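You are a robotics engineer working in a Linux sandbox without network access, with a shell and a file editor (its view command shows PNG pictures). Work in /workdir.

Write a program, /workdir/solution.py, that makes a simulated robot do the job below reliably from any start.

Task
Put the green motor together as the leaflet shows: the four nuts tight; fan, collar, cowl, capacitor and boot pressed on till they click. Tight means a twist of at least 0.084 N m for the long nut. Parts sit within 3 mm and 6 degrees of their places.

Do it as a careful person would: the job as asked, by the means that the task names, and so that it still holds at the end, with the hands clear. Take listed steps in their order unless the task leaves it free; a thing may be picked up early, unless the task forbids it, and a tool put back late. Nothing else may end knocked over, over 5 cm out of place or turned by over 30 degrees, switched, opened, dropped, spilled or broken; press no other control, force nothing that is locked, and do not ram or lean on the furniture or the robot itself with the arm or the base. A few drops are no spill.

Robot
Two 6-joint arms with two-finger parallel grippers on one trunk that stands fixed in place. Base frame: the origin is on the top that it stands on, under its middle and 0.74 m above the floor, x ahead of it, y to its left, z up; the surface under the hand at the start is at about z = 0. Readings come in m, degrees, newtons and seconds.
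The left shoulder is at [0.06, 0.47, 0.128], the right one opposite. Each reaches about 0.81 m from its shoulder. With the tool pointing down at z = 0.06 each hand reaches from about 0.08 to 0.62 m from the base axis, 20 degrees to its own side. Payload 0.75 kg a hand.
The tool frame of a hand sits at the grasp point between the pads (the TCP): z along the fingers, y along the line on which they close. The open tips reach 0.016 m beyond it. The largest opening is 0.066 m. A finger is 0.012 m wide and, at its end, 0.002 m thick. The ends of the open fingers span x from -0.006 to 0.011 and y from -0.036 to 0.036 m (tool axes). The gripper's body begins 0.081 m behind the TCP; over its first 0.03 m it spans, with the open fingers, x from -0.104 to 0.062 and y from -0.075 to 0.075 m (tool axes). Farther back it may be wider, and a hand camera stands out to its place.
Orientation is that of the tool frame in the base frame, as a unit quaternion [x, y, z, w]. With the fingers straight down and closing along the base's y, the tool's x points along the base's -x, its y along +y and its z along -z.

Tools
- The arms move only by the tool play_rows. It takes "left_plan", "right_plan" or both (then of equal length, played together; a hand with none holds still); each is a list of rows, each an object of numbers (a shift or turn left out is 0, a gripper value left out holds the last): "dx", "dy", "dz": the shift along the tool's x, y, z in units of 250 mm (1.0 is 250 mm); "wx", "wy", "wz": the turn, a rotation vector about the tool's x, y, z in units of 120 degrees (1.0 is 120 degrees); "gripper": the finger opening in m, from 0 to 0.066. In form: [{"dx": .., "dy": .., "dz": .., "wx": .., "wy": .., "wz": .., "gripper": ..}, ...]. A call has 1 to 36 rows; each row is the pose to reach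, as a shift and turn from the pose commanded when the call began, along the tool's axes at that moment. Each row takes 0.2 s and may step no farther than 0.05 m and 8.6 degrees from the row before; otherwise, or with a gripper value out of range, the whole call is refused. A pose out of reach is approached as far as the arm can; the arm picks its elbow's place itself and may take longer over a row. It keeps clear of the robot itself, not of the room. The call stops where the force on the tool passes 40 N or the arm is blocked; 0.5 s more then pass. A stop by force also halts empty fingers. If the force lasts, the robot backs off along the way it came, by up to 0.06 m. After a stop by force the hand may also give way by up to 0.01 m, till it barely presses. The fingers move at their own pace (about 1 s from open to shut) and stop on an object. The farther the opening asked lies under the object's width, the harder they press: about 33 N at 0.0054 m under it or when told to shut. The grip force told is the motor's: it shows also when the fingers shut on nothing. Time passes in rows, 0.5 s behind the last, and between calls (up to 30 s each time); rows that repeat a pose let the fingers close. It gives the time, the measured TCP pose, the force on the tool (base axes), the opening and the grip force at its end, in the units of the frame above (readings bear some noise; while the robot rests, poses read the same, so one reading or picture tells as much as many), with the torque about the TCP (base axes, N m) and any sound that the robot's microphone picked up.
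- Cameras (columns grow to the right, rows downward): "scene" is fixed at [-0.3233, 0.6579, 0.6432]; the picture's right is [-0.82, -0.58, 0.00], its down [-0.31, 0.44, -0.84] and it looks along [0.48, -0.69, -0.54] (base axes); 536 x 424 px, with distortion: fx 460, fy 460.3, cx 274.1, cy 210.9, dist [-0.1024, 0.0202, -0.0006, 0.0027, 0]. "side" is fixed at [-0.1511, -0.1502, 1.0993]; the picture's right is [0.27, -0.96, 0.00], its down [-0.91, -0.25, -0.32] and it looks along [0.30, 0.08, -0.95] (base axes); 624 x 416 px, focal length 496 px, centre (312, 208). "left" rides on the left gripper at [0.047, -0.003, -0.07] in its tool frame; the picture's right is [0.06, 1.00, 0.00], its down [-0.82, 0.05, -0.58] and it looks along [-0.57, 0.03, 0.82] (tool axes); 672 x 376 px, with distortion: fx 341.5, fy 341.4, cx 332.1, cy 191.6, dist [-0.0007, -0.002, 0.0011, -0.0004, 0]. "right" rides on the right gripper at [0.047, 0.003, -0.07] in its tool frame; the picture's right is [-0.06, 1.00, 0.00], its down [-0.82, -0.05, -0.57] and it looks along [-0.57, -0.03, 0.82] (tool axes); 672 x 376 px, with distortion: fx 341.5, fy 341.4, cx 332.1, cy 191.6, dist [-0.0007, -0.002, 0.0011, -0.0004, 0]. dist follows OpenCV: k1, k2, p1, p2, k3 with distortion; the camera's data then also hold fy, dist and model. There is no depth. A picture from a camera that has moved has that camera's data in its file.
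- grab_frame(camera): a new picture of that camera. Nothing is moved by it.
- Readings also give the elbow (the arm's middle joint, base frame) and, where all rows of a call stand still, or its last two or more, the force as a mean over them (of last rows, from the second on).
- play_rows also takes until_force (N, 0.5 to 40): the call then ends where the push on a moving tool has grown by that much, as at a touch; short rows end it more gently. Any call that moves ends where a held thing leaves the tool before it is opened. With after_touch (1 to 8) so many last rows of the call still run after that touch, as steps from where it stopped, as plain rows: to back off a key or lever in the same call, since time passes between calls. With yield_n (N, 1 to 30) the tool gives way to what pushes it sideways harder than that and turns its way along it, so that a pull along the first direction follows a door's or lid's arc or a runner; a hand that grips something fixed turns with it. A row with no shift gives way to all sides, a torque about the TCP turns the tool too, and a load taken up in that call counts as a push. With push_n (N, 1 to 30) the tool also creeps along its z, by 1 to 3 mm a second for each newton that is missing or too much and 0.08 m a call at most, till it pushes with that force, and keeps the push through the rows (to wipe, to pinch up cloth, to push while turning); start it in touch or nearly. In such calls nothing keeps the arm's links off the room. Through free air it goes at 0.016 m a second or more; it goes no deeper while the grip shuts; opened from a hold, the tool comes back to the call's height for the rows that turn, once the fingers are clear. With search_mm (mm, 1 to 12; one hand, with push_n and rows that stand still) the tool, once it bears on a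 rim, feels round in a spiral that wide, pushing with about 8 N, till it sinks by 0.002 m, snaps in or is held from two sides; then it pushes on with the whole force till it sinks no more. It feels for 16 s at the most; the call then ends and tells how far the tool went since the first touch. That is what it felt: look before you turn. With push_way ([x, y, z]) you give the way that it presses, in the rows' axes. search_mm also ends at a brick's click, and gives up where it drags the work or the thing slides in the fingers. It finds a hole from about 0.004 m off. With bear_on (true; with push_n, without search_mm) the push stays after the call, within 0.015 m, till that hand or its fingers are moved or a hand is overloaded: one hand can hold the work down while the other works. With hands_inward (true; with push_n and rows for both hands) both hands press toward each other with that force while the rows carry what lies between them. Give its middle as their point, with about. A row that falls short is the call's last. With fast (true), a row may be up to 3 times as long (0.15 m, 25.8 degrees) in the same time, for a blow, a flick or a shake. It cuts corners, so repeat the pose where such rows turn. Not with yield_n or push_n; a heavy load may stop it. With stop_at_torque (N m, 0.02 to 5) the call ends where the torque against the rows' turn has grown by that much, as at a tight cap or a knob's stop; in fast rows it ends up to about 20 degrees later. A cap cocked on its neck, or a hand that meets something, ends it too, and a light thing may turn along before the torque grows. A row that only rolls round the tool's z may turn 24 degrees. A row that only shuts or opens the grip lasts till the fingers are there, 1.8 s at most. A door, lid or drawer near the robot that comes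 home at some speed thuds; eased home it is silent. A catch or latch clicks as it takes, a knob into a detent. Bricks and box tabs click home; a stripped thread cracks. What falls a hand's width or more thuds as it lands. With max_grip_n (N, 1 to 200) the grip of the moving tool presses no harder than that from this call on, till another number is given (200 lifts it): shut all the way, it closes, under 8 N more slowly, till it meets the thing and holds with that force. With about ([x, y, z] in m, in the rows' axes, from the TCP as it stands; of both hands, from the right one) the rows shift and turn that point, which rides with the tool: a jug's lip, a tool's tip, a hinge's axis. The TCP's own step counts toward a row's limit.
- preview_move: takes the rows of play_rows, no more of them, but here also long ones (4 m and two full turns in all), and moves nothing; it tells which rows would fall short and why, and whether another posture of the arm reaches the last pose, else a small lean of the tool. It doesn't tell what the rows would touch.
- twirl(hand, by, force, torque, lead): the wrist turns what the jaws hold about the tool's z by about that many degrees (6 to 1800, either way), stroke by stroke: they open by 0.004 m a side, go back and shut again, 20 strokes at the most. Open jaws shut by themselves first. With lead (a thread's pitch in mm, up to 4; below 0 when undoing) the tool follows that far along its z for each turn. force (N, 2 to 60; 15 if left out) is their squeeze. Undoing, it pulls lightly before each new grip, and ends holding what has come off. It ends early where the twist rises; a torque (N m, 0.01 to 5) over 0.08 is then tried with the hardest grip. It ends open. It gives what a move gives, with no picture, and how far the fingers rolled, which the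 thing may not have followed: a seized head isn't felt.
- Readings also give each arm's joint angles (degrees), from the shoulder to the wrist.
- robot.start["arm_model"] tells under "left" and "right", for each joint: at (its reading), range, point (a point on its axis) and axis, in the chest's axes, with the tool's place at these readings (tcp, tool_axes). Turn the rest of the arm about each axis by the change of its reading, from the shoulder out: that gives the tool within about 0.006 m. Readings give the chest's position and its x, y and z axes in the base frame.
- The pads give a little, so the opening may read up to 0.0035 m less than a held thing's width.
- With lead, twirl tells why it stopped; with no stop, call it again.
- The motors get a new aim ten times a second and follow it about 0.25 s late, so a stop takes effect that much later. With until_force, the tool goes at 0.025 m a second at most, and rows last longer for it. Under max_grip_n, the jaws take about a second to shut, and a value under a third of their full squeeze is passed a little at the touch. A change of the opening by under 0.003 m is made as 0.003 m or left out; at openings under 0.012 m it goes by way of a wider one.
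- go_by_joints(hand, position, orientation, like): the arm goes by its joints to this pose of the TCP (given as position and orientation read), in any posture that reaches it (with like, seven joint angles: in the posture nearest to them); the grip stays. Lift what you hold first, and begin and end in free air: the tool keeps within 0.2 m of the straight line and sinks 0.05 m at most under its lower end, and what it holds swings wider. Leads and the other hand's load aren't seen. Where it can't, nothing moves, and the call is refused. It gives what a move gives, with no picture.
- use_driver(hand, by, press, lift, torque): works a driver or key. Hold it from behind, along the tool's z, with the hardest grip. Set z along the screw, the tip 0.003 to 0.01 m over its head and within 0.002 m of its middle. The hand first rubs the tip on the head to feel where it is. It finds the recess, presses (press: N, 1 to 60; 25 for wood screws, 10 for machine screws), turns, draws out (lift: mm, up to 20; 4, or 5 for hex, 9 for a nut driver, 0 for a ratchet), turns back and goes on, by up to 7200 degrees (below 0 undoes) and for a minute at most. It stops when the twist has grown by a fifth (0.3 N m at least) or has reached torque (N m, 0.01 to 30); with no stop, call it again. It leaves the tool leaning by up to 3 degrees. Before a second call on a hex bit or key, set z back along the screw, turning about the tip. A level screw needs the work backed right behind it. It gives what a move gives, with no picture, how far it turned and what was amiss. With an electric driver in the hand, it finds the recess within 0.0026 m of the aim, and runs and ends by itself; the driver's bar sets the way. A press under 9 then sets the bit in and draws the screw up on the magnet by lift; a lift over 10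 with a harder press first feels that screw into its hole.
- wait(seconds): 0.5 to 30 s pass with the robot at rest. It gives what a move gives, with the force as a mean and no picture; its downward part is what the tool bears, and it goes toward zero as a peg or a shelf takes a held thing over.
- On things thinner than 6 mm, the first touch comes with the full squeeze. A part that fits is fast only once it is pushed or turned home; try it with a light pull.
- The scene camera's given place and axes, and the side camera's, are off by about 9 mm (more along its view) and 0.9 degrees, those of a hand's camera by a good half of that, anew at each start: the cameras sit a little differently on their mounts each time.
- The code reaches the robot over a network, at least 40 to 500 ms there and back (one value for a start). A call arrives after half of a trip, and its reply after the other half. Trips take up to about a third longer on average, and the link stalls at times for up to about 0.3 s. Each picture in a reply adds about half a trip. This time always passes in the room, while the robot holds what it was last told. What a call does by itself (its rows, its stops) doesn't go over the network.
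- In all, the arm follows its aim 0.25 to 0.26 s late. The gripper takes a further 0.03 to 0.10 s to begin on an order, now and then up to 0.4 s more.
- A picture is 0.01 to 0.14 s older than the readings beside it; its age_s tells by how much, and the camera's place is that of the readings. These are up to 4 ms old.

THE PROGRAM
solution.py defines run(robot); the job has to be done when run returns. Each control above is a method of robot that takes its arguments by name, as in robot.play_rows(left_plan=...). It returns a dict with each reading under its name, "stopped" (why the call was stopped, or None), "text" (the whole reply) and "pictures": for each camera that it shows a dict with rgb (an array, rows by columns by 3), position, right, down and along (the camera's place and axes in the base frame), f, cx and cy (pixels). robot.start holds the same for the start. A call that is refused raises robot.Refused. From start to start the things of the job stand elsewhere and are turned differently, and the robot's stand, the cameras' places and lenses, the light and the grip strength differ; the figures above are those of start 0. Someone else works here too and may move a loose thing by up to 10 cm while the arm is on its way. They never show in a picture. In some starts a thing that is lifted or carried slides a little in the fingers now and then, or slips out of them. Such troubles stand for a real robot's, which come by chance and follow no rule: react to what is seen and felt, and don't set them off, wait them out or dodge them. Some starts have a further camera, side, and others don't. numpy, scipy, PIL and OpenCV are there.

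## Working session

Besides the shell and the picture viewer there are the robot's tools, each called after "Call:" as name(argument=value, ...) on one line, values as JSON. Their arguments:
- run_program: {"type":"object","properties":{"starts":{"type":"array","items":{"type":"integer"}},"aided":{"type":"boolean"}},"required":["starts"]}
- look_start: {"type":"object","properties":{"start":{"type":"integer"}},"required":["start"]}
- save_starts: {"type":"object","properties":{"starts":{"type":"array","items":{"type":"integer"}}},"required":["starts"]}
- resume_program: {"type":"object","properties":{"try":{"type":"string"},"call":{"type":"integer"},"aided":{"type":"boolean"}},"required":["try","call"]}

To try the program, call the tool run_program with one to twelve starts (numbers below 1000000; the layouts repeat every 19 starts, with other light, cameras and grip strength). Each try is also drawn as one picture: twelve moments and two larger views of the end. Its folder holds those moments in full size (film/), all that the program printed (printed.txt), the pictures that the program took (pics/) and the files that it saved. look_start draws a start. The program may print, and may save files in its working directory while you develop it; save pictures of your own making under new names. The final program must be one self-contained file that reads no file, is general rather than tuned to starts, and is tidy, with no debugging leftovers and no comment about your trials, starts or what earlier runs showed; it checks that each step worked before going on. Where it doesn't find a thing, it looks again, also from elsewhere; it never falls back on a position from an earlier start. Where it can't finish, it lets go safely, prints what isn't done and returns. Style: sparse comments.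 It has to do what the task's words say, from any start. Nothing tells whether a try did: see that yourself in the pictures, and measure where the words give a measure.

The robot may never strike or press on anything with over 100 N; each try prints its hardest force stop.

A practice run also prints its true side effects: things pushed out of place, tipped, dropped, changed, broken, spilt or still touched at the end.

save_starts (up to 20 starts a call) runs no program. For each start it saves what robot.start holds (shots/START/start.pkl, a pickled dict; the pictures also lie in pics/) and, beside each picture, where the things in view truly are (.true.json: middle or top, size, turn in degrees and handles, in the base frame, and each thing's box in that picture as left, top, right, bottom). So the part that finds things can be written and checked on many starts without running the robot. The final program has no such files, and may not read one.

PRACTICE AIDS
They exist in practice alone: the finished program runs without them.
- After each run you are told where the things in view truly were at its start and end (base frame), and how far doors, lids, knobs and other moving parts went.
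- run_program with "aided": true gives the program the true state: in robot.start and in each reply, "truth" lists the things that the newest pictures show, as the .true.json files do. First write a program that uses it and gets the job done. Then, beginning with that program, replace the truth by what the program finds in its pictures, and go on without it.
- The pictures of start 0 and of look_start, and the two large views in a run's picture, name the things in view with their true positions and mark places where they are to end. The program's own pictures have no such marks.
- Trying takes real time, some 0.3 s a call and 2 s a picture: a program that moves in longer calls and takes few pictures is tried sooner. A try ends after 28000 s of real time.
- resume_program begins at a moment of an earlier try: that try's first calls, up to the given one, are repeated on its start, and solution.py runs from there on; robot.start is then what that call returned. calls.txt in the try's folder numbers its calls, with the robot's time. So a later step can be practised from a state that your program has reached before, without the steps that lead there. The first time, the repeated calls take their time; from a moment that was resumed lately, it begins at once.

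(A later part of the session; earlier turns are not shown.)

```bash
cd /workdir; cat src/h_hand.py
```

```text
# ---------------------------------------------------------------- taking and putting down

TILTS = (0, 10, 20, -10, 30, -20, 40, -28)
HOVER = 45.0
SEAL_HELD = 19.35


def backed(tool, by):
    return shifted(tool, -by * tool[:3, 2])


def openings(kind):
    """Openings with which to come down on a thing: a roomy one and one for tight corners."""
    return min(kind.width + 16, OPEN), kind.width + 7


def grasp_at(kind, yaw, tilt):
    """The tool's pose in the frame of a thing that it grasps."""
    axes, sine = pointing(yaw, tilt), np.sin(np.radians(tilt))
    flat = kind.height < 20 and not kind.on_side
    tips = rz(yaw) @ ((10 if kind.wall else 4 * flat) * sine, kind.wall, kind.tips + 5.2 * abs(sine) * flat)
    return pose(tips + (kind.hold, 0, 0) - axes @ (kind.pad, 0, TIP), axes)


def righted(kind, grip):
    """The stance that lies a quarter turn nearer to upright, and a held part's pose as such."""
    grip = grip @ pose(axes=rz(180 * (kind.period == 180 and grip[2, 0] > 0))) @ kind.turned
    if kind.on_side:
        return kind.base, grip
    return kind.base.lying, grip @ pose(axes=rz(heading(grip[2]))) @ inverse(kind.base.lying.turned)


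def effort(arm, tools):
    """How awkward it is to pass through these poses; infinite if it cannot be done."""
    joints = []
    for tool in tools:
        joints.append(arm.reach(tool))
        if joints[-1] is None or abs(joints[-1][5] - joints[0][5]) > 180:
            return np.inf
    failed = sum(norm(tools[0] - other) < 25 and norm(step_between(tools[0], other)) < 25 for other in arm.failures)
    strain = lambda q: max(0, 50 - q[2], q[2] - 140) / 12 + max(0, 20 - q[4], q[4] - 110) / 5
    return 4 * failed + max(abs(q[5]) / 110 + abs(q[3]) / 40 + strain(q) for q in joints)


def easiest(arm, options, room, width, bound=np.inf, extra=lambda key: 0):
    """The effort and the key of the best among runs of poses, allowing for the room round them."""
    queue = sorted((effort(arm, tools) + extra(key), False, key) for key, tools in options.items())
    while queue and queue[0][0] < bound:
        cost, checked, key = heapq.heappop(queue)
        if not checked:
            gap = 14.0
            for tool in options[key]:
                gap = room.clearance(tool, width, most=gap) if gap > 2 else gap
            if gap > 2:
                heapq.heappush(queue, (cost + (14 - gap) / 3, True, key))
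        elif arm.clears_body(options[key][0]):
            return cost, key
    return np.inf, None


class Hands(Bench):
    """Picks parts up and sets them down."""

    def grasp(self, arm, kind, place, tilt, room, bound=np.inf, yaws=None):
        """The effort and the tool's pose of the best grasp with this tilt."""
        skew = lambda yaw: abs(wrap(yaw - 30, 60)) / 7 * (kind is NUT)
        yaws = yaws or range(0, 360, 180 if kind.on_side else 10)
        tools = {yaw: place @ grasp_at(kind, yaw, tilt) for yaw in yaws if skew(yaw) < 3}
        options = {yaw: (tool, backed(tool, HOVER), shifted(tool, 35 * UP)) for yaw, tool in tools.items()}
        for extra, width in zip((0, 4), openings(kind)):
            cost, yaw = easiest(arm, options, room, width, bound - extra, skew)
            if yaw is not None:
                break
        return cost + extra, tools.get(yaw)

    def upending(self, kind, place, room, bound=np.inf):
        """The effort, arm and grasp that best take a fallen thing with the hand tilted far, a lying one from its top end."""
        best = (bound, None, None)
        for arm, tilt in itertools.product(self.arms, (44, 38, -35, -29) if kind.on_side else (44, -35)):
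            extra = (44 - abs(tilt)) / 6
            yaws = kind.on_side and range(180 * (tilt > 0), 180 * (tilt > 0) + 360, kind.period)
            cost, tool = self.grasp(arm, kind, place, tilt, room, best[0] - extra, yaws)
            if tool is not None:
                best = cost + extra, arm, tool
        return best

    def delivery(self, arm, kind, grip, stations, room, bound=np.inf, keyed=True):
        """The effort and the part's turn with which it best passes through these poses."""
        yaws = range(0, 360, kind.period if keyed and (kind is SHIELD or kind.on_side) else 10)
        options = {yaw: [place @ pose(axes=rz(yaw)) @ inverse(grip) for place in stations] for yaw in yaws}
        return easiest(arm, options, room, kind.width + 9, bound)

    def choose(self, thing, stations, tilts):
        """The effort, arm and grasp that best take a thing to its stations."""
        room, best = Room(self.world, [thing]), (np.inf, None, None)
        for tilt, arm in itertools.product(tilts, self.arms):
            cost = abs(tilt - 5) / 12
            taking, tool = self.grasp(arm, thing.kind, thing.pose, tilt, room, best[0] - cost)
            if tool is not None:
                cost += taking
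                cost += self.delivery(arm, thing.kind, inverse(tool) @ thing.pose, stations, room, best[0] - cost)[0]
                if cost < best[0]:
                    best = cost, arm, tool
        return best

    def free_spots(self, thing):
        """Upright poses on the bench with room round them, the roomiest first."""
        points = Room(self.world, [thing]).points[:, :2]
        spots = np.mgrid[-15:331:15.0, -360:361:15.0].reshape(2, -1).T
        gaps = np.minimum(cKDTree(points).query(spots)[0] - thing.kind.radius, 60)
        return [(gap, pose((*spot, 0))) for gap, spot in sorted(zip(gaps, spots.tolist()), reverse=True) if gap > 18]

    def approach(self, arm, thing, tool, width):
        """Takes the hand down to a pose at a thing, correcting by sight; gives that pose as it now stands."""
        kind, hold = thing.kind, inverse(thing.pose) @ tool
        planned = thing.pose[:3, 3].copy()

        def goal():
            level = upright(thing.pose, thing.pose[2, 3])
            keyed = kind is NUT or kind.on_side
            return level @ hold if keyed else pose(level[:3, 3] + tool[:3, 3] - planned, tool[:3, :3])

        arm.failures.append(tool)
        self.travel(arm, backed(tool, HOVER), width and max(width, min(kind.width + 16, OPEN) * (thing.state == "loose")))
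        for gap in (14 + kind.height - kind.tips if kind.height < 30 else 20, 0):
            view = self.look(arm)
            unseen = thing not in view.fits and thing.state != "placed" and (gap or width)
            if unseen or thing.kind is not kind or norm(thing.pose[:3, 3] - planned) > 12:
                if unseen:
                    self.world.miss(thing)
                raise Trouble("the %s was not where it had been" % kind.name)
            if Room(self.world, [thing]).clearance(goal(), width) < 0:
                raise Trouble("something is in the way of the %s" % kind.name)
            if not gap and arm.width > width + 3:
                arm.open_to(width)
                arm.glide(backed(goal(), 4 + kind.height - kind.tips if kind.height < 30 else 12), 5.0)
                arm.settle(backed(goal(), norm((goal() - arm.tool)[:3, 3])), (PAD, 0, TIP), (0.8, 1.5, 1.5, 3))
            arm.glide(backed(goal(), gap), 5.0)
        return goal

    def clasp(self, arm, thing, tool):
        """Closes the fingers on a thing with the grasp that was planned for it."""
        kind, (wide, narrow) = thing.kind, openings(thing.kind)
        width = wide if Room(self.world, [thing]).clearance(tool, wide) > 2 else narrow
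        goal = self.approach(arm, thing, tool, width)
        within = (1.0 if kind.base is NUT else 1.4, 0.9 if kind.height < 20 else 2.0, 1.5, 3.0)
        arm.settle(goal(), (PAD, 0, TIP), within)
        self.look(arm, discover=False)
        arm.settle(goal(), (PAD, 0, TIP), 1.2 * np.array(within))
        grip = inverse(arm.tool) @ thing.pose
        if kind.base is SEAL:
            arm.pinch(SEAL_HELD)
            grip = inverse(arm.tool) @ thing.pose
        else:
            arm.open_to(0, kind.squeeze)
        note("closed", kind.name, arm.width, arm.reply[arm.side + "_finger_force"], grip[:3, 3])  # dev
        if not min(kind.width, kind.base.width) - 4.5 < arm.width < kind.width + 2.5 + 3 * bool(kind.wall):
            arm.open_to(width)
            if thing.state != "placed":
                self.world.miss(thing)
            raise Trouble("the fingers missed the %s" % kind.name)
        grip[1, 3] -= carry(grip, (kind.hold, 0, kind.tips))[1] + kind.wall
        if kind.base is NUT and arm.width < NUT.width + 0.3:
            grip = grip @ kind.turned
            grip = grip @ pose(axes=rz(wrap(heading(grip[1]), 60))) @ inverse(kind.turned)
        arm.held, arm.seen, arm.gauge, arm.slipped, thing.state = thing, inverse(arm.mount) @ grip, kind.width, False, "held"
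        arm.failures.pop()

    def take(self, arm, thing, tool, lift=35 * UP):
        self.clasp(arm, thing, tool)
        arm.load = thing.kind.mass
        arm.glide(shifted(arm.tool, lift), 6.0, free=False)
        self.inspect(arm)

    def stand_up(self, thing):
        """Turns a fallen part a quarter toward upright, after moving it to where there is room for that if need be.

        The rotor is lifted by its shaft till it hangs, and stays in the hand.
        """
        kind, onward = thing.kind, lambda spot, room, bound: self.upending(thing.kind, spot, room, bound)[0]
        _, arm, tool = self.upending(kind, thing.pose, Room(self.world, [thing]))
        if arm is None:
            if not self.relay(thing, onward):
                self.drag(thing)
            return
        note("stand up", kind.name, type(kind).__name__, arm.side, _, 180 - lean_of(tool), arm.chain.joints(tool))  # dev
        self.take(arm, thing, tool, thing.pose[:3, :3] @ (-60, 0, 160) if kind.base is ROTOR else 35 * UP)
        thing.kind, grip = righted(kind, arm.grip)
        arm.seen = inverse(arm.mount) @ grip
        if kind.base is not ROTOR:
            self.set_down(arm, self.landing(thing, [(0, arm, grip)], onward)[1] if thing.kind.on_side else None)

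    def inspect(self, arm):
        if not self.look(arm).gripped:
            raise Trouble("the %s is not in the fingers as it should be" % arm.held.kind.name)

    def let_go(self, arm):
        """Opens the fingers and books the part as standing on the bench under them."""
        thing, arm.held, arm.load = arm.held, None, 0.0
        place = upright(arm.tool @ arm.grip, ROTOR_IN_BLOCK * (thing.kind is ROTOR))
        self.world.put(thing, thing.kind, place, variances(2, 2, 0.1, 0.1, 0.1, 8))
        thing.missed, thing.fallen = arm.slipped, thing.fallen or arm.slipped
        arm.open_to(arm.gauge + 10)

    def rise(self, arm):
        """Takes a hand straight up out of wherever it has got to."""
        room, tool = Room(self.world), arm.tool
        height = next((h for h in range(25, 150, 10) if room.clearance(shifted(tool, h * UP), arm.width, arm.burden) > 5), 35)
        with suppress(Trouble):
            arm.glide(shifted(tool, height * UP), 5.0, free=False)
            arm.sync()

    def set_down(self, arm, given=None):
        """Stands the held part on a spot that is given or near, as level as the hand allows; the rotor in its block."""
        thing, room = arm.held, Room(self.world)
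        merit = lambda option: option[0] - norm((option[1] - arm.tool)[:2, 3]) / 8
        spots = [given] * (given is not None) + [s for _, s in sorted(self.free_spots(thing), key=merit, reverse=True)[:120:4]]
        if thing.kind is ROTOR:
            spots = [shifted(self.world.of(BLOCK)[0].pose, ROTOR_IN_BLOCK * UP)]

        def grip():
            axis = np.cross(arm.grip[:3, 2], -UP)
            return pose(arm.grip[:3, 3], turn(unit(axis) * min(lean, 180 - lean_of(arm.grip))) @ arm.grip[:3, :3])

        def tool(height):
            place = spot @ pose(axes=rz(yaw)) @ inverse(grip())
            return shifted(place, (spot[2, 3] + height - carry(place @ arm.grip, thing.kind.cloud)[:, 2].min()) * UP)

        for lean, spot in itertools.product((0, 6, 12, 18, 25, 35, 90), spots):
            yaw = self.delivery(arm, thing.kind, grip(), [shifted(spot, h * UP) for h in (0, 30)], room, keyed=spot is given)[1]
            if yaw is not None and room.route(arm, tool(30), arm.width):
                break
        else:
            raise Trouble("the %s cannot be set down" % thing.kind.name)
        note("set down", lean, spot[:2, 3], 180 - lean_of(tool(0)), arm.chain.joints(tool(0)))  # dev
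        self.travel(arm, tool(30))
        self.look(arm)
        if thing.kind is ROTOR:
            arm.settle(tool(26), arm.grip[:3, 3], (0.7, 2, 1.5, 8))
        arm.glide(tool(4), 6.0)
        arm.glide(tool(-1), 2.0, free=False)
        self.let_go(arm)
        arm.glide(shifted(backed(arm.tool, 25), 15 * UP))
        self.look(arm)

    def landing(self, thing, ways, onward):
        """Picks one of these ways (effort, arm, grip) and the free spot from which a thing then goes on most easily."""
        kind, room, best = thing.kind, Room(self.world, [thing]), (np.inf, None, None)
        spots = [spot for spot in self.free_spots(thing) if abs(spot[1][1, 3]) < 200 and ways]
        for (gap, spot), yaw in itertools.product(spots[:40:3] + spots[40::7], range(0, kind.period, 60) if kind.on_side else [0]):
            spot = spot @ pose(axes=rz(yaw))
            bound = best[0] - ways[0][0] - (60 - gap) / 20
            further = onward(spot, room, bound)
            for way in ways * bool(further < bound):
                cost, arm, grip = way
                cost += further + (60 - gap) / 20
                cost += self.delivery(arm, kind, grip, [spot, shifted(spot, 30 * UP)], room, best[0] - cost)[0]
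                if cost < best[0]:
                    best = cost, way, spot
        return best[1:]

    def relay(self, thing, onward):
        """Moves a thing to a spot from which it can go on; tells whether there was a way."""
        room = Room(self.world, [thing])
        grasps = [(*self.grasp(arm, thing.kind, thing.pose, tilt, room), arm) for arm in self.arms for tilt in TILTS]
        ways = [(cost, arm, inverse(tool) @ thing.pose) for cost, tool, arm in grasps if tool is not None]
        way, spot = self.landing(thing, sorted(ways, key=lambda way: way[0])[:3], onward)
        if way:
            _, arm, grip = way
            note("relay", _, arm.side, 180 - lean_of(grip), spot[:2, 3])  # dev
            self.take(arm, thing, thing.pose @ inverse(grip))
            self.set_down(arm, spot)
        return bool(way)

    def drag(self, thing):
        """Draws a flat thing out of a corner with the shut fingers on top of it."""
        kind, room, best = thing.kind, Room(self.world, [thing]), (np.inf,)
        heights = room.points[:, 2] - thing.pose[2, 3]
        low, high = (cKDTree(room.points[(heights > 0.8) & (heights < level), :2]) for level in (kind.height + 3, 200))
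        moves = []
        for way, length in itertools.product(range(0, 360, 15), (25, 40, 55)):
            track = thing.pose[:2, 3] + around(np.linspace(0, length, 8), [way] * 8)[:, :2]
            gaps = low.query(track)[0] - kind.radius
            if gaps.min() > min(gaps[0], 3) - 0.7 and gaps[-1] > 6:
                moves.append((high.query(track[-1])[0] - length / 10, way, length))
        for _, way, length in sorted(moves, reverse=True)[:8]:
            move = around(length, way)
            onward = min(self.grasp(arm, kind, shifted(thing.pose, move), tilt, room, 9)[0] for arm in self.arms for tilt in TILTS)
            tools = {}
            for yaw, tilt in itertools.product(range(0, 360, 10), (20, -20, 30, -28)):
                axes = pointing(yaw, tilt)
                corner = axes @ (PAD + 4 * np.sign(tilt), 0, TIP)
                tools[yaw, tilt] = pose(thing.pose[:3, 3] + (kind.height + 3) * UP - corner, axes)
            options = {key: (tool, backed(tool, HOVER), shifted(tool, move - 6 * UP)) for key, tool in tools.items()}
            for arm in self.arms:
                cost, key = easiest(arm, options, room, 0)
                if cost + min(onward, 20) < best[0]:
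                    best = cost + min(onward, 20), arm, tools[key], move
        if best[0] == np.inf or kind.height > 25:
            raise Trouble("the %s is out of reach" % kind.name)
        cost, arm, tool, move = best
        note("drag", cost, arm.side, 180 - lean_of(tool), move)  # dev
        tool = self.approach(arm, thing, tool, 0)()
        arm.settle(tool, (PAD, 0, TIP), (1.5, 1.5, 3, 5))
        arm.plunge((PAD, 0, TIP), 8)
        arm.glide(shifted(tool, move - 8 * UP), 3.0, start=shifted(tool, -8 * UP), free=False)
        place = shifted(thing.pose, move)
        self.world.put(thing, kind, upright(place, self.world.ground(place[:3, 3])))
        self.rise(arm)
        arm.open_to(OPEN / 2)
        self.look(arm)
```

```bash
cd /workdir; cat src/i_job.py; cat src/z_dev.py; cat dev/x7.py
```

```text
# ---------------------------------------------------------------- the job

STROKE = 119.0
ATTEMPTS = 7


class Step:
    """One part's way in, by the heights of its foot.

    At each gate it has to pass a rim; a part that clicks comes to rest lead above its home till it is pressed.
    """

    def __init__(self, kind, guide, home, gates, lead=0.0, covers=(), angle=0):
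        self.kind, self.guide, self.home, self.gates = kind, guide, home, gates
        self.rest, self.covers, self.angle = home + lead, covers, angle
        self.thing, self.tight, self.done = None, False, False


def steps():
    return [Step(ROTOR, "housing", ROTOR_HOME, (66.0,)),
            Step(SLINGER, "shaft", 105.5, (SHAFT_TOP,)),
            Step(BEARING, "shaft", 113.5, (SHAFT_TOP,)),
            Step(SHIELD, "shaft", RIM_TOP, (SHAFT_TOP - 18.2, STUD_TOP), covers=(SLINGER, BEARING)),
            *(Step(NUT, "stud", 114.8, (STUD_TOP,), angle=angle) for angle in (45, 225, 135, 315)),
            Step(SEAL, "shaft", 129.5, (SHAFT_TOP,)),
            Step(SPACER, "shaft", 137.5, (SHAFT_TOP,)),
            Step(FAN, "shaft", 146.6, (SHAFT_TOP,), 1.5),
            Step(COLLAR, "shaft", 168.5, (SHAFT_TOP,), 1.5),
            Step(COWL, "housing", 114.6, (152.0, 119.3), 2.2, covers=(ROTOR, SEAL, SPACER, FAN, COLLAR)),
            Step(CAPACITOR, "cup", CUP_FLOOR, (CUP_TOP,), 5.5),
            Step(BOOT, "capacitor", CUP_FLOOR + 44.8, (CUP_FLOOR + 56,), 1.5)]


class Job(Hands):
    def __init__(self, robot):
        super().__init__(robot)
        self.steps = steps()
        self.troubles = (Trouble, robot.Refused, ValueError)

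    def base(self, step):
        """The thing that guides a step's part."""
        guides = {"shaft": self.world.of(ROTOR), "cup": [self.cup], "capacitor": self.world.of(CAPACITOR)}
        return guides.get(step.guide, [self.housing])[0]

    def station_of(self, step, level):
        """The part's pose when its foot is at this level on its way in."""
        base = self.housing if step.kind is SHIELD and level < STUD_TOP + 10 else self.base(step)
        foot = {ROTOR: ROTOR_HOME, CAPACITOR: CUP_FLOOR}.get(base.kind, 0.0)
        offset = around(STUD_RADIUS if step.guide == "stud" else 0, step.angle, level - foot)
        return pose(carry(base.pose, offset), self.housing.pose[:3, :3])

    def above(self, step):
        return {ROTOR: STUD_TOP + 10, SHIELD: SHAFT_TOP + 10, COWL: SHAFT_TOP + 10}.get(step.kind, step.gates[0] + 16)

    def stations(self, step):
        stations = [self.station_of(step, level) for level in (step.home + 4, step.gates[0], self.above(step))]
        return stations + [stations[0] @ pose(axes=rz(-STROKE * k / 4)) for k in range(1, 5) if step.kind is NUT]

    def fetch(self, step):
        """Gets the step's part into a hand that can put it in."""
        kind, tilts = step.kind, (0,) if step.kind is NUT else TILTS

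        def onward(spot, room, bound):
            return min((cost + self.grasp(arm, kind, spot, tilt, room, bound - cost)[0] for cost, tilt, arm in ways), default=np.inf)

        for _ in range(10):
            for arm in self.arms:
                if arm.held:
                    return arm
            if all(t.missed for t in self.world.of(kind, "loose")):
                self.seek([kind])
            things = sorted((t for t in self.world.of(kind, "loose") if not t.missed), key=lambda t: abs(t.pose[1, 3]))
            if not things:
                raise Trouble("the %s was not found" % kind.name)
            things = [t for t in things if t.glimpse is None] or things
            if things[0].glimpse is not None:
                self.confirm(things[0])
                continue
            if things[0].kind is not kind:
                self.stand_up(things[0])
                continue
            things = [t for t in things if t.kind is kind]
            cost, arm, tool, thing = min(((*self.choose(t, self.stations(step), tilts), t) for t in things), key=lambda plan: plan[0])
            if cost < np.inf:
                note("plan", kind.name, arm.side, cost, thing.pose[:3, 3], "tilt", 180 - lean_of(tool), arm.chain.joints(tool))  # dev
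                self.take(arm, thing, tool)
                return arm
            room = Room(self.world)
            ways = sorted(((self.delivery(arm, kind, inverse(grasp_at(kind, 30, tilt)), self.stations(step), room)[0], tilt, arm)
                           for arm in self.arms for tilt in tilts[:3]), key=lambda way: way[0])[:3]
            ways = [way for way in ways if way[0] < np.inf]
            if not any(self.relay(thing, onward) for thing in things):
                self.drag(things[0])
        raise Trouble("the %s is out of reach" % kind.name)

    def vantage(self, arm, step, tool):
        """A pose with a free straight way to this one, from which the held part does not hide where it is to go."""
        room, level = Room(self.world), min(step.gates[0] + 30 * (step.kind is ROTOR), SHAFT_TOP)
        level = SHAFT_TOP if step.kind in (SHIELD, COWL) else level
        mouth = carry(self.station_of(step, level), around({"stud": 3, "cup": 17, "capacitor": 15}.get(step.guide, 5), range(0, 360, 30)))
        ahead, best = unit(-tool[:3, 0] * [1, 1, 0]), (-1, tool)
        for offsets in (range(0, 22, 7), range(-10, -81, -10)):
            for by in offsets:
                moved = shifted(tool, by * ahead)
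                if arm.reach(moved) is None or room.clearance(moved, arm.width, arm.burden) < 5:
                    break
                seen = carry(inverse(moved @ arm.mount), mouth)
                shown = (~screened([(fingers(round(arm.width)), inverse(arm.mount)), (arm.held.kind.solids, arm.seen)], seen)
                         & (np.abs(seen[:, 1] / seen[:, 2]) < 0.5)).mean() - abs(by) / 250
                if shown > best[0]:
                    best = shown, moved
        return best[1]

    def line_up(self, arm, step):
        """Brings the held part over its place; gives the turn with which it is to go in."""
        kind = step.kind
        for _ in range(3):
            grip = arm.grip
            cost, yaw = self.delivery(arm, kind, grip, self.stations(step), Room(self.world))
            if yaw is None:
                raise Trouble("the %s cannot be brought to its place" % kind.name)
            tool = self.station_of(step, self.above(step)) @ pose(axes=rz(yaw)) @ inverse(grip)
            note("deliver", cost, yaw, arm.chain.joints(tool))  # dev
            self.travel(arm, self.vantage(arm, step, tool))
            self.inspect(arm)
            if norm(step_between(grip, arm.grip)) < 5:
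                break
        return yaw

    def insert(self, arm, step):
        """Threads the held part on and takes it down to where it rests."""
        kind, yaw = step.kind, self.line_up(arm, step)
        tool = lambda level: self.station_of(step, level) @ pose(axes=rz(yaw)) @ inverse(arm.grip)
        foot = lambda: self.level(arm.tool @ arm.grip)
        arm.glide(tool(self.above(step)))
        self.left.clicks = self.right.clicks = 0
        for gate in step.gates:
            first, through = gate == step.gates[0], max(gate - 2.4, step.rest + 0.8)
            within = (0.5 if first and kind is not ROTOR else 0.9, 1.6, 1.2, 0.4 if kind is SHIELD else 5.0)
            for _ in range(4):
                arm.glide(tool(gate + 9), 6.0, free=first)
                self.look(arm, discover=False)
                arm.glide(tool(gate + 4.5), 2.5, free=first)
                contact = carry(arm.grip, {ROTOR: 33, SHIELD: 18.2 * first}.get(kind, 0) * UP)
                arm.settle(tool(gate), contact, within, 4.0)
                self.look(arm, discover=False)
                arm.settle(tool(gate), contact, 1.1 * np.array(within), 4.0)
                note_truth(kind)  # dev
                checkpoint(self, "gate " + kind.name)  # dev
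                arm.plunge(contact, foot() - gate + 6)
                note("gate", gate, "foot", foot(), "off", carry(arm.tool, contact) - carry(tool(foot()), contact), arm.force)  # dev
                for radius in (0.5, 0.75, 1.0):
                    if foot() > through:
                        arm.wiggle(radius)
                        note("wiggled", foot(), carry(arm.tool, contact) - carry(tool(foot()), contact), arm.force)  # dev
                self.look(arm, discover=False)
                note_truth(kind)  # dev
                if foot() < through + 0.3:
                    break
            else:
                raise Trouble("the %s does not go in" % kind.name)
        step.thing = arm.held
        if kind is NUT:
            self.screw(arm, step)
        else:
            if foot() > step.rest + 8:
                arm.glide(tool(step.rest + 5), 5.0, free=False)
                note("near", foot(), arm.force)  # dev
            arm.plunge(arm.grip[:3, 3], foot() - step.rest + 3.5)
            note("seat", foot(), arm.force)  # dev
        self.release(arm, step)
        self.rise(arm)

    def level(self, place):
        return carry(inverse(self.housing.pose), place[:3, 3])[2]

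    def fast(self, step):
        """Whether a part has been drawn tight or has clicked, if it is one that has to."""
        return step.tight if step.kind is NUT else step.rest == step.home or self.left.clicks + self.right.clicks > 0

    def book(self, step, level, yaw):
        """Notes that the step's part sits on its guide."""
        thing, place = step.thing, self.station_of(step, level)
        thing.pose, thing.state, thing.missed = place @ pose(axes=rz(yaw - heading(place[:, 0]))), "placed", False
        self.world.filter.reset(thing, variances(0.4, 0.4, 1.0, 0.5, 0.5, 2.0), self.base(step))

    def release(self, arm, step):
        place = arm.tool @ arm.grip
        self.let_go(arm)
        level = step.home if self.fast(step) else self.level(place) if step.kind is NUT else step.rest
        self.book(step, level, heading(place[:, 0]))

    def check(self, step):
        """Looks for the part along its way in; gives the height of its foot."""
        thing, kind, world = step.thing, step.kind, self.world
        arm = min(self.arms, key=lambda arm: norm(arm.tool[:3, 3] - thing.middle))
        here = [self.look(arm)] if norm(arm.tool[:3, 3] - thing.middle) < 110 + kind.height else []
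        for view in itertools.chain(here, self.watch(carry(thing.pose, min(kind.height, 90) * UP))):
            fit, booked = view.fits.get(thing), (self.level(thing.pose), heading(thing.pose[:, 0]))
            if not (fit and fit.score > 0.7 and fit.paint > 0.4):
                trials = []
                for level, yaw in itertools.product(np.arange(step.home, step.gates[0] + 3, 4), range(0, 1 + 45 * (kind is NUT), 15)):
                    self.book(step, level, booked[1] + yaw)
                    cocked = level > step.gates[0] - 8
                    trial = world.match(view, thing, variances(cocked, cocked, 2, [1 + 10 * cocked] * 2, 5))
                    trials.append((trial.score * (trial.paint > 0.4) * (trial.count > 20), view.camera @ trial.place))
                score, place = max(trials, key=lambda trial: trial[0])
                note("along", kind.name, score, self.level(place), fit and fit.score, booked[0])  # dev
                better = score > (fit.score + 0.08 if fit and fit.paint > 0.4 else 0.6)
                self.book(step, *((self.level(place) + lean_of(place) // 6, heading(place[:, 0])) if better else booked))
                if not (better or fit and fit.paint > 0.4):
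                    continue
            note("checked", kind.name, fit and fit.score, fit and fit.paint, step_between(self.station_of(step, step.home), thing.pose))  # dev
            note_truth(kind)  # dev
            return self.level(thing.pose)
        thing.last, thing.state, thing.missed, step.thing = thing.middle, "lost", True, None
        raise Trouble("the %s is not on its place" % kind.name)

    def press(self, step):
        """Presses a part home with the fingertips, which straddle the shaft."""
        checkpoint(self, "press " + step.kind.name)  # dev
        thing, kind, tip = step.thing, step.kind, np.array([PAD, 0, TIP])
        fork, top = max(kind.width / 2 + 3.5, 12.2), carry(thing.pose, (kind.height + 5) * UP)
        tools = {yaw: pose(top - pointing(yaw, 0) @ tip, pointing(yaw, 0)) for yaw in range(0, 360, 10)}
        options, room = {yaw: (tool, backed(tool, HOVER)) for yaw, tool in tools.items()}, Room(self.world, [thing])
        _, yaw, arm = min(((*easiest(arm, options, room, fork + 10), arm) for arm in self.arms),
                          key=lambda way: way[0] + norm(way[2].tool[:3, 3] - top) / 100)
        if yaw is None:
            raise Trouble("the %s cannot be pressed" % kind.name)
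        goal = self.approach(arm, thing, tools[yaw], fork + 10)
        for slack in (1.0, 1.1):
            arm.settle(shifted(goal(), -5 * UP), tip, slack * np.array((0.5 + (kind.width > 25), 1.8, 1.5, 8)), 4.5)
            if slack == 1:
                self.look(arm, discover=False)
        arm.open_to(fork)
        arm.failures.pop()
        if self.level(thing.pose) > step.rest + 4:
            arm.glide(shifted(goal(), (step.rest - self.level(thing.pose)) * UP), 2.5, start=goal(), free=False)
        arm.plunge(tip, self.level(arm.tool) - TIP - kind.height - step.rest + 3)
        note("touch", self.level(arm.tool) - TIP - kind.height, arm.width, carry(arm.tool, tip) - carry(goal(), tip), arm.force)  # dev
        for force in (14, 20, 25, 29, 33, 36, 39, 46):
            clicked = self.fast(step)
            done = arm.push(tip, force)
            note("push", force, self.level(arm.tool) - TIP - kind.height, carry(arm.tool, tip) - carry(goal(), tip), arm.force)  # dev
            if clicked or self.fast(step) and force > 30 or not done:
                break
        if done:
            arm.push(tip, 0)
        arm.glide(shifted(arm.tool, 6 * UP), 2.0, free=False)
        arm.open_to(fork + 20)
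        self.book(step, step.home if self.fast(step) else step.rest, heading(thing.pose[:, 0]))
        self.rise(arm)

    def rescrew(self, step):
        """Takes a nut that is on its stud anew and screws it on."""
        thing, room = step.thing, Room(self.world, [step.thing])
        tools = {yaw: thing.pose @ grasp_at(NUT, yaw, 0) for yaw in range(30, 390, 60)}
        options = {yaw: [backed(tool, HOVER)] + [thing.pose @ pose(axes=rz(-STROKE * k / 4)) @ grasp_at(NUT, yaw, 0) for k in range(5)]
                   for yaw, tool in tools.items()}
        _, yaw, arm = min(((*easiest(arm, options, room, NUT.width + 9), arm) for arm in self.arms), key=lambda way: way[0])
        if yaw is None:
            raise Trouble("the nut cannot be taken on its stud")
        self.clasp(arm, thing, tools[yaw])
        self.screw(arm, step)
        self.release(arm, step)
        self.rise(arm)

    def screw(self, arm, step):
        """Runs a nut down its stud stroke by stroke and draws it tight."""
< truncated lines 272-282 >
...arm.command] + arm.rolls((start - arm.command[5]) * arm.chain.sign)
            rest = back[-1].copy()
            if stroke == 0 or not free:
                rest[:5] = (arm.q - arm.lag(arm.q, 0.5 * np.eye(6)[1]))[:5]
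            rest[1] += 0.1 * np.clip(foot() - level, 0, 2)
            arm.send(back + [rest] * 2, [NUT.width + 7] * (len(back) + 1) + [NUT.width - 4])
            if arm.width < NUT.width - 3:
                raise Trouble("the nut has left the fingers")
        raise Trouble("the nut does not get tight")

    def tighten(self, arm):
        """Turns on slowly; tells whether the nut has stood up to a firm twist."""
        arm.open_to(0)
        twists = [0.0]
        for _ in range(12):
            arm.send(arm.rolls(1.5 if twists[-1] > 0.12 else 4))
            twists.append(arm.reply[arm.side + "_torque"][2])
            note("tighten", twists[-1], arm.q[5], arm.width)  # dev
            if min(twists[-2:]) > 0.17:
                arm.send(arm.rolls(-1))
                return True
        return False

    def recover(self, step):
        """Gets the hands empty and clear after a trouble."""
        for arm in self.arms:
            thing = arm.held
            if thing and arm.slipped and norm((arm.tool @ arm.grip - self.station_of(step, step.home))[:2, 3]) < 12:
                step.thing = thing
            if thing and thing is step.thing:
                self.release(arm, step)
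            elif thing and arm.slipped:
                self.let_go(arm)
            if thing or Room(self.world).clearance(arm.tool, arm.width) < 12 or arm.tool[2, 3] < 50:
                self.rise(arm)
                self.look(arm)
            if arm.held:
                self.set_down(arm)

    def advance(self, step):
        """Takes a step on from wherever it stands, till it is seen to be done."""
        if not step.thing:
            self.insert(self.fetch(step), step)
        for tried in range(4):
            high = self.check(step) - step.home > (3.0 if tried or step.rest > step.home else 2.0)
            if self.fast(step) and not high:
                for kind in step.covers:
                    self.world.of(kind)[0].state = "covered"
                step.done = True
                return
            if step.kind is NUT:
                step.tight = False
                self.rescrew(step)
            else:
                self.press(step)
        raise Trouble("the %s does not go home" % step.kind.name)

    def work(self):
        if not self.cup:
            self.survey()
            note_world(self)  # dev
        for step in self.steps:
            step.done |= step.kind.name in OPTS.get("skip", "")  # dev
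            for attempt in itertools.count(1):
                try:
                    if attempt > 1:
                        self.recover(step)
                    if not step.done:
                        checkpoint(self, step.kind.name)  # dev
                        self.advance(step)
                    break
                except self.troubles as trouble:
                    note("TROUBLE", trouble, "" if isinstance(trouble, Trouble) else traceback.format_exc())  # dev
                    if "not found" in str(trouble) and DEV.get("lost") is step: raise  # dev
                    if "not found" in str(trouble): DEV["lost"] = step  # dev
                    if attempt == ATTEMPTS:
                        raise

    def finish(self):
        """Lets go of everything, takes the hands away and tells what is left."""
        left = [step for step in self.steps if not step.done]
        if left and self.cup:
            with suppress(*self.troubles):
                self.recover(left[0])
        for arm in self.arms:
            with suppress(*self.troubles):
                self.park(arm)
        print("Not done: " + ", ".join(step.kind.name for step in left) if left else "The motor is put together.")


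def run(robot):
    job = Job(robot)
    try:
        job.work()
    except job.troubles as trouble:
        print("Stopped:", trouble)
    job.finish()
import os, pickle, time, traceback, io
np.set_printoptions(precision=2, suppress=True, linewidth=220)
DEV = dict(log=None, calls=0, clock=0.0, pic=0, truth=None, dir='.', draw=True)
def note(*a):
    if DEV['log'] is None: DEV['log'] = open(DEV['dir'] + '/log.txt', 'w', buffering=1)
    print('[%d %.0fs]' % (DEV['calls'], DEV['clock']), *[round(float(x), 2) if isinstance(x, (float, np.floating)) else x for x in a], file=DEV['log'])
def note_fit(view, thing, fit):
    view.__dict__.setdefault('tried', []).append((thing, fit))
def note_view(bench, view):
    tried = view.__dict__.get('tried', [])
    note('view', view.number, view.arm.side, ' | '.join('%s %.2f/%.1f/%.1f%s' % (t.kind.name[-6:], f.score, f.share, f.paint, ' s%.0f' % f.surprise * int(f.surprise > 8) if t in view.fits and hasattr(f, 'surprise') else '' if t in view.fits else ' X%.0f' % getattr(f, 'surprise', 0)) for t, f in tried if f.count > 20 and (f.share > 0.25 or f.count > 50) and t.state != 'held'))
    if not DEV['draw']: return
    im = cv2.resize((255 * (view.rgb[:, :, ::-1] / 255.) ** 0.8).astype(np.uint8), None, fx=2, fy=2, interpolation=cv2.INTER_CUBIC)
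    for f in {id(f): f for f in [f for _, f in tried] + list(view.fits.values())}.values():
        if f.count >= 10 and hasattr(f, 'hits') and len(f.hits) == len(f.points):
            for p, h in zip(view.project(carry(f.place, f.points)), f.hits):
                cv2.circle(im, tuple(int(v) for v in ((p + 0.5) * 2 - 0.5) * 16), 14, (0, 255, 0) if h else (0, 0, 255), -1, cv2.LINE_AA, 4)
    os.makedirs(DEV['dir'] + '/o', exist_ok=True)
    cv2.imwrite(DEV['dir'] + '/o/%03d.jpg' % view.number, im[::-1, ::-1])
    view.tried = []
NAMES = {'rotor': 'cleaned rotor', 'bearing': 'bearing', 'fan': 'cooling fan', 'capacitor': 'motor capacitor'}
def note_truth(kind):
    for t in DEV['truth'] or []:
        if NAMES.get(kind.name, kind.name) in t['name'] and (kind is not NUT or t['centre'][2] > 0.05): note('  truth', t['name'], [round(1000 * c) for c in t['centre']], 'z', t['foot_top_z'], 'yaw', t['yaw'], 'tilt', t['tilt'], {k: v for k, v in t.items() if k not in ('name', 'centre', 'size', 'yaw', 'tilt', 'foot_top_z', 'box')} or '')
def note_world(bench):
    for t in bench.world.present():
        s = np.sqrt(np.abs(np.diag(bench.world.filter.spread)[t.span]))
        note('  thing', t.kind.name, t.state, 'MISSED' * int(t.missed), t.pose[:3, 3], 'yaw %.1f lean %.1f' % (heading(t.pose[:, 0]), lean_of(t.pose)), s[:3])
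    for a in bench.arms: note('  arm', a.side, a.errors[:12], a.mount[:3, 3], a.bias[-1], a.bias[1])
def _slim(self): return {k: v for k, v in self.__dict__.items() if k in ('rgb', 'size', 'focal', 'centre', 'lens')}
View.__getstate__ = _slim
class Saver(pickle.Pickler):
    def persistent_id(self, o):
        if isinstance(o, Kind): return o.name + '~' * o.on_side + '^' * isinstance(o, Inverted)
        if isinstance(o, Recorder): return '#robot'
        if isinstance(o, type) and globals().get(o.__name__) is o and o.__module__ == Kind.__module__: return '@' + o.__name__
        if isinstance(o, dict) and 'pictures' in o: return '#reply'
class Loader(pickle.Unpickler):
    def persistent_load(self, k):
        if k == '#robot': return DEV['robot']
        if k == '#reply': return {}
        if k[0] == '@': return globals()[k[1:]]
        v = next(v for v in globals().values() if isinstance(v, Kind) and v.name == k.rstrip('~^'))
        return v.lying if k[-1] == '~' else v.inverted if k[-1] == '^' else v
def checkpoint(bench, name):
    note('=====', name, 'cpu %.0f real %.0f' % (time.process_time(), time.time() - DEV['t0']))
    with open(DEV['dir'] + '/state_%s_%d.pkl' % (name.replace(' ', ''), DEV['calls']), 'wb') as f: Saver(f).dump(bench)
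    if OPTS.get('stop') == name.replace(' ', ''): raise KeyboardInterrupt
class Recorder:
    def __init__(self, robot):
        self.r, self.Refused, self.start = robot, robot.Refused, robot.start
        self.n = 0; self.f = open(DEV['dir'] + '/rec000.pkl', 'wb'); pickle.dump(robot.start, self.f)
    def __getattr__(self, name):
        def call(**kw):
            DEV['calls'] += 1
            if self.f.tell() > 30e6: self.n += 1; self.f.close(); self.f = open(DEV['dir'] + '/rec%03d.pkl' % self.n, 'wb')
            try: d = getattr(self.r, name)(**kw)
            except self.Refused as e:
                note('REFUSED', name, e); pickle.dump((name, kw, e.args), self.f); raise
            pickle.dump((name, kw, d), self.f); self.f.flush()
            DEV['clock'] = d.get('clock', DEV['clock'])
            if name == 'grab_frame': DEV['truth'] = d.get('truth')
            if name == 'preview_move': return d
            odd = {k: v for k, v in d.items() if v and not k.startswith(('left_', 'right_', 'chest')) and 'allow a turn' not in k and not k.startswith(('stopped in','arm_model','stops so')) and k not in ('text', 'clock', 'truth', 'pictures', 'taken')}
            if odd: note('reply', name, odd)
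            return d
        return call
_View_init = View.__init__
def _init(self, p): _View_init(self, p); self.number = DEV['calls']
View.__init__ = _init
_run = run
def run(robot):
    DEV['t0'] = time.time()
    DEV['robot'] = robot = Recorder(robot)
    try:
        if 'state' in OPTS:
            DEV['calls'] = int(OPTS['state'].split('_')[-1][:-4])
            bench = Loader(open('/workdir/runs/' + OPTS['state'], 'rb')).load()
            globals().get('experiment', Job.work)(bench)
        elif 'exp' in OPTS: experiment(Job(robot))
        else: _run(robot)
    except KeyboardInterrupt: note('stopped by option')
    except Exception:
        note(traceback.format_exc()); print(traceback.format_exc()[-600:])
    note('END cpu %.0f real %.0f' % (time.process_time(), time.time() - DEV['t0']))
def _truth(b, kind, tag):
    for cam in ('scene',):
        b.robot.grab_frame(camera=cam)
        note(tag, kind.name, [([round(1000 * c) for c in t['centre']], t['yaw'], t['tilt']) for t in DEV['truth'] or [] if NAMES.get(kind.name, kind.name) in t['name'] and 'boot' not in t['name'] * (kind is CAPACITOR) and ('fan' not in kind.name or 'cooling' in t['name'])])
def _drop(b, arm, step, rng):
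    kind = step.kind
    cost, yaw = b.delivery(arm, kind, arm.grip, b.stations(step), Room(b.world))
    goal = b.station_of(step, b.above(step)) @ pose(axes=rz(yaw or 0)) @ inverse(arm.grip)
    rows = [r for s in Room(b.world).route(arm, goal, arm.width) or [] for r in arm.paced(s)]
    far = [i for i, q in enumerate(rows) if norm((arm.chain.tool(q) @ arm.grip - b.housing.pose)[:2, 3]) > 45 + kind.radius * 0.7]
    k = int(rng.integers(1, max(len(far), 2)))
    thing, held = arm.held, arm.held
    place = arm.chain.tool(rows[k]) @ arm.grip if rows else arm.tool @ arm.grip
    note('DROP', kind.name, 'row', k, len(rows), 'at', place[:3, 3])
    arm.held = None
    try:
        if rows: arm.follow(rows[:k + 1] + [rows[k]] * 2, [None] * max(k - 1, 0) + [kind.width + 6] * (min(k, 1) + 3))
    except Trouble as t: note('drop stopped', t)
    arm.held, arm.slipped = held, True
    checkpoint(b, 'fell ' + kind.name)
    b.recover(step)
    return thing
def _regain(b, step, rng):
    for attempt in range(4):
        try:
            if attempt: b.recover(step)
            return b.fetch(step)
        except b.troubles as t:
            note('TROUBLE', t, '' if isinstance(t, Trouble) else traceback.format_exc())
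            if 'not found' in str(t) or 'out of reach' in str(t): break
    with suppress(*b.troubles): b.recover(step)
def checkpoint(bench, name):
    note('=====', name, 'cpu %.0f real %.0f' % (time.process_time(), time.time() - DEV['t0']))
    kept = {k: bench.__dict__.pop(k) for k in ('seek', 'base', 'upending') if k in bench.__dict__}
    with suppress(Exception), open(DEV['dir'] + '/state_%s_%d.pkl' % (name.replace(' ', ''), DEV['calls']), 'wb') as f: Saver(f).dump(bench)
    bench.__dict__.update(kept)
def _quarter(b, thing, how):
    kind = thing.kind
    for k in range(3):
        _, arm, tool = b.upending(kind, thing.pose, Room(b.world, [thing]))
        if arm: break
        if not b.relay(thing, lambda spot, room, bound: b.upending(kind, spot, room, bound)[0]): raise Trouble('no way to upend')
    b.take(arm, thing, tool)
    thing.kind, grip = how(arm.grip); arm.seen = inverse(arm.mount) @ grip
    b.set_down(arm)
def _invert(b, thing):
    K = thing.kind; L = K.lying; I = K.inverted
    _quarter(b, thing, lambda g: (L, g @ pose(axes=rz(heading(g[2]))) @ inverse(L.turned)))
    _truth(b, K, 'LAID'); checkpoint(b, 'laid ' + K.name)
    if thing.missed: b.seek([K])
    if thing.kind is I: return
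    if thing.kind is not L or thing.missed: raise Trouble('not laid')
    M = copy.copy(L); M.twin = None; centre = -L.turned[0, 3]
    M.hold = {COWL: 4, CAPACITOR: 18}.get(K, centre) - centre
    if K is COWL: M.wall, M.width, M.tips = 43, 3, 44
    thing.kind = M
    up = b.upending
    def upending(kind, place, room, bound=np.inf):
        best = (bound, None, None)
        for arm, tilt in itertools.product(b.arms, (44, 38, -35)):
            cost, tool = b.grasp(arm, kind, place, tilt, room, best[0], [180 * (tilt < 0)])
            if tool is not None: best = cost + (44 - abs(tilt)) / 6, arm, tool
        return best
    b.upending = upending
    try: _quarter(b, thing, lambda g: (I, g @ L.turned @ inverse(I.turned)))
    finally:
        del b.upending
        if thing.kind is M: thing.kind = L
def experiment(b):
    if not b.cup: b.survey(); note_world(b)
    seek = b.seek; b.seek = lambda kinds: seek(kinds, most=5)
    seed = int(1e4 * abs(b.robot.start['left_position'][0]) + 1e4 * abs(b.robot.start['right_position'][2]))
    rng = np.random.default_rng(seed); S = b.steps
    r = Thing(ROTOR, shifted(b.housing.pose, 14 * UP)); base = b.base; b.base = lambda step: r if step.guide == 'shaft' else base(step)
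    order = [S[i] for i in np.roll([12, 1, 14, 13], seed % 3)]
    for step in order:
        if time.time() - DEV['t0'] > float(OPTS.get('limit', 1500)): break
        kind = step.kind; checkpoint(b, kind.name)
        if kind is BOOT: step.guide = 'cup'
        thing = b.world.of(kind)[0]
        try:
            if thing.glimpse is not None: b.confirm(thing)
            _invert(b, thing)
        except b.troubles as t:
            note('TROUBLE inverting', t, '' if isinstance(t, Trouble) else traceback.format_exc())
            with suppress(*b.troubles): b.recover(step)
        _truth(b, kind, 'FELL'); checkpoint(b, 'fell ' + kind.name)
        b.world.put(thing, kind, upright(thing.pose)); thing.missed = thing.fallen = True
        arm = _regain(b, step, rng)
        note('RESULT', kind.name, bool(arm))
        if arm:
            with suppress(*b.troubles): b.set_down(arm)
        else: thing.state, thing.missed = ('fixed' if not thing.missed else 'covered'), False
        _truth(b, kind, 'ENDED')
    for arm in b.arms:
        with suppress(*b.troubles): b.park(arm)
```

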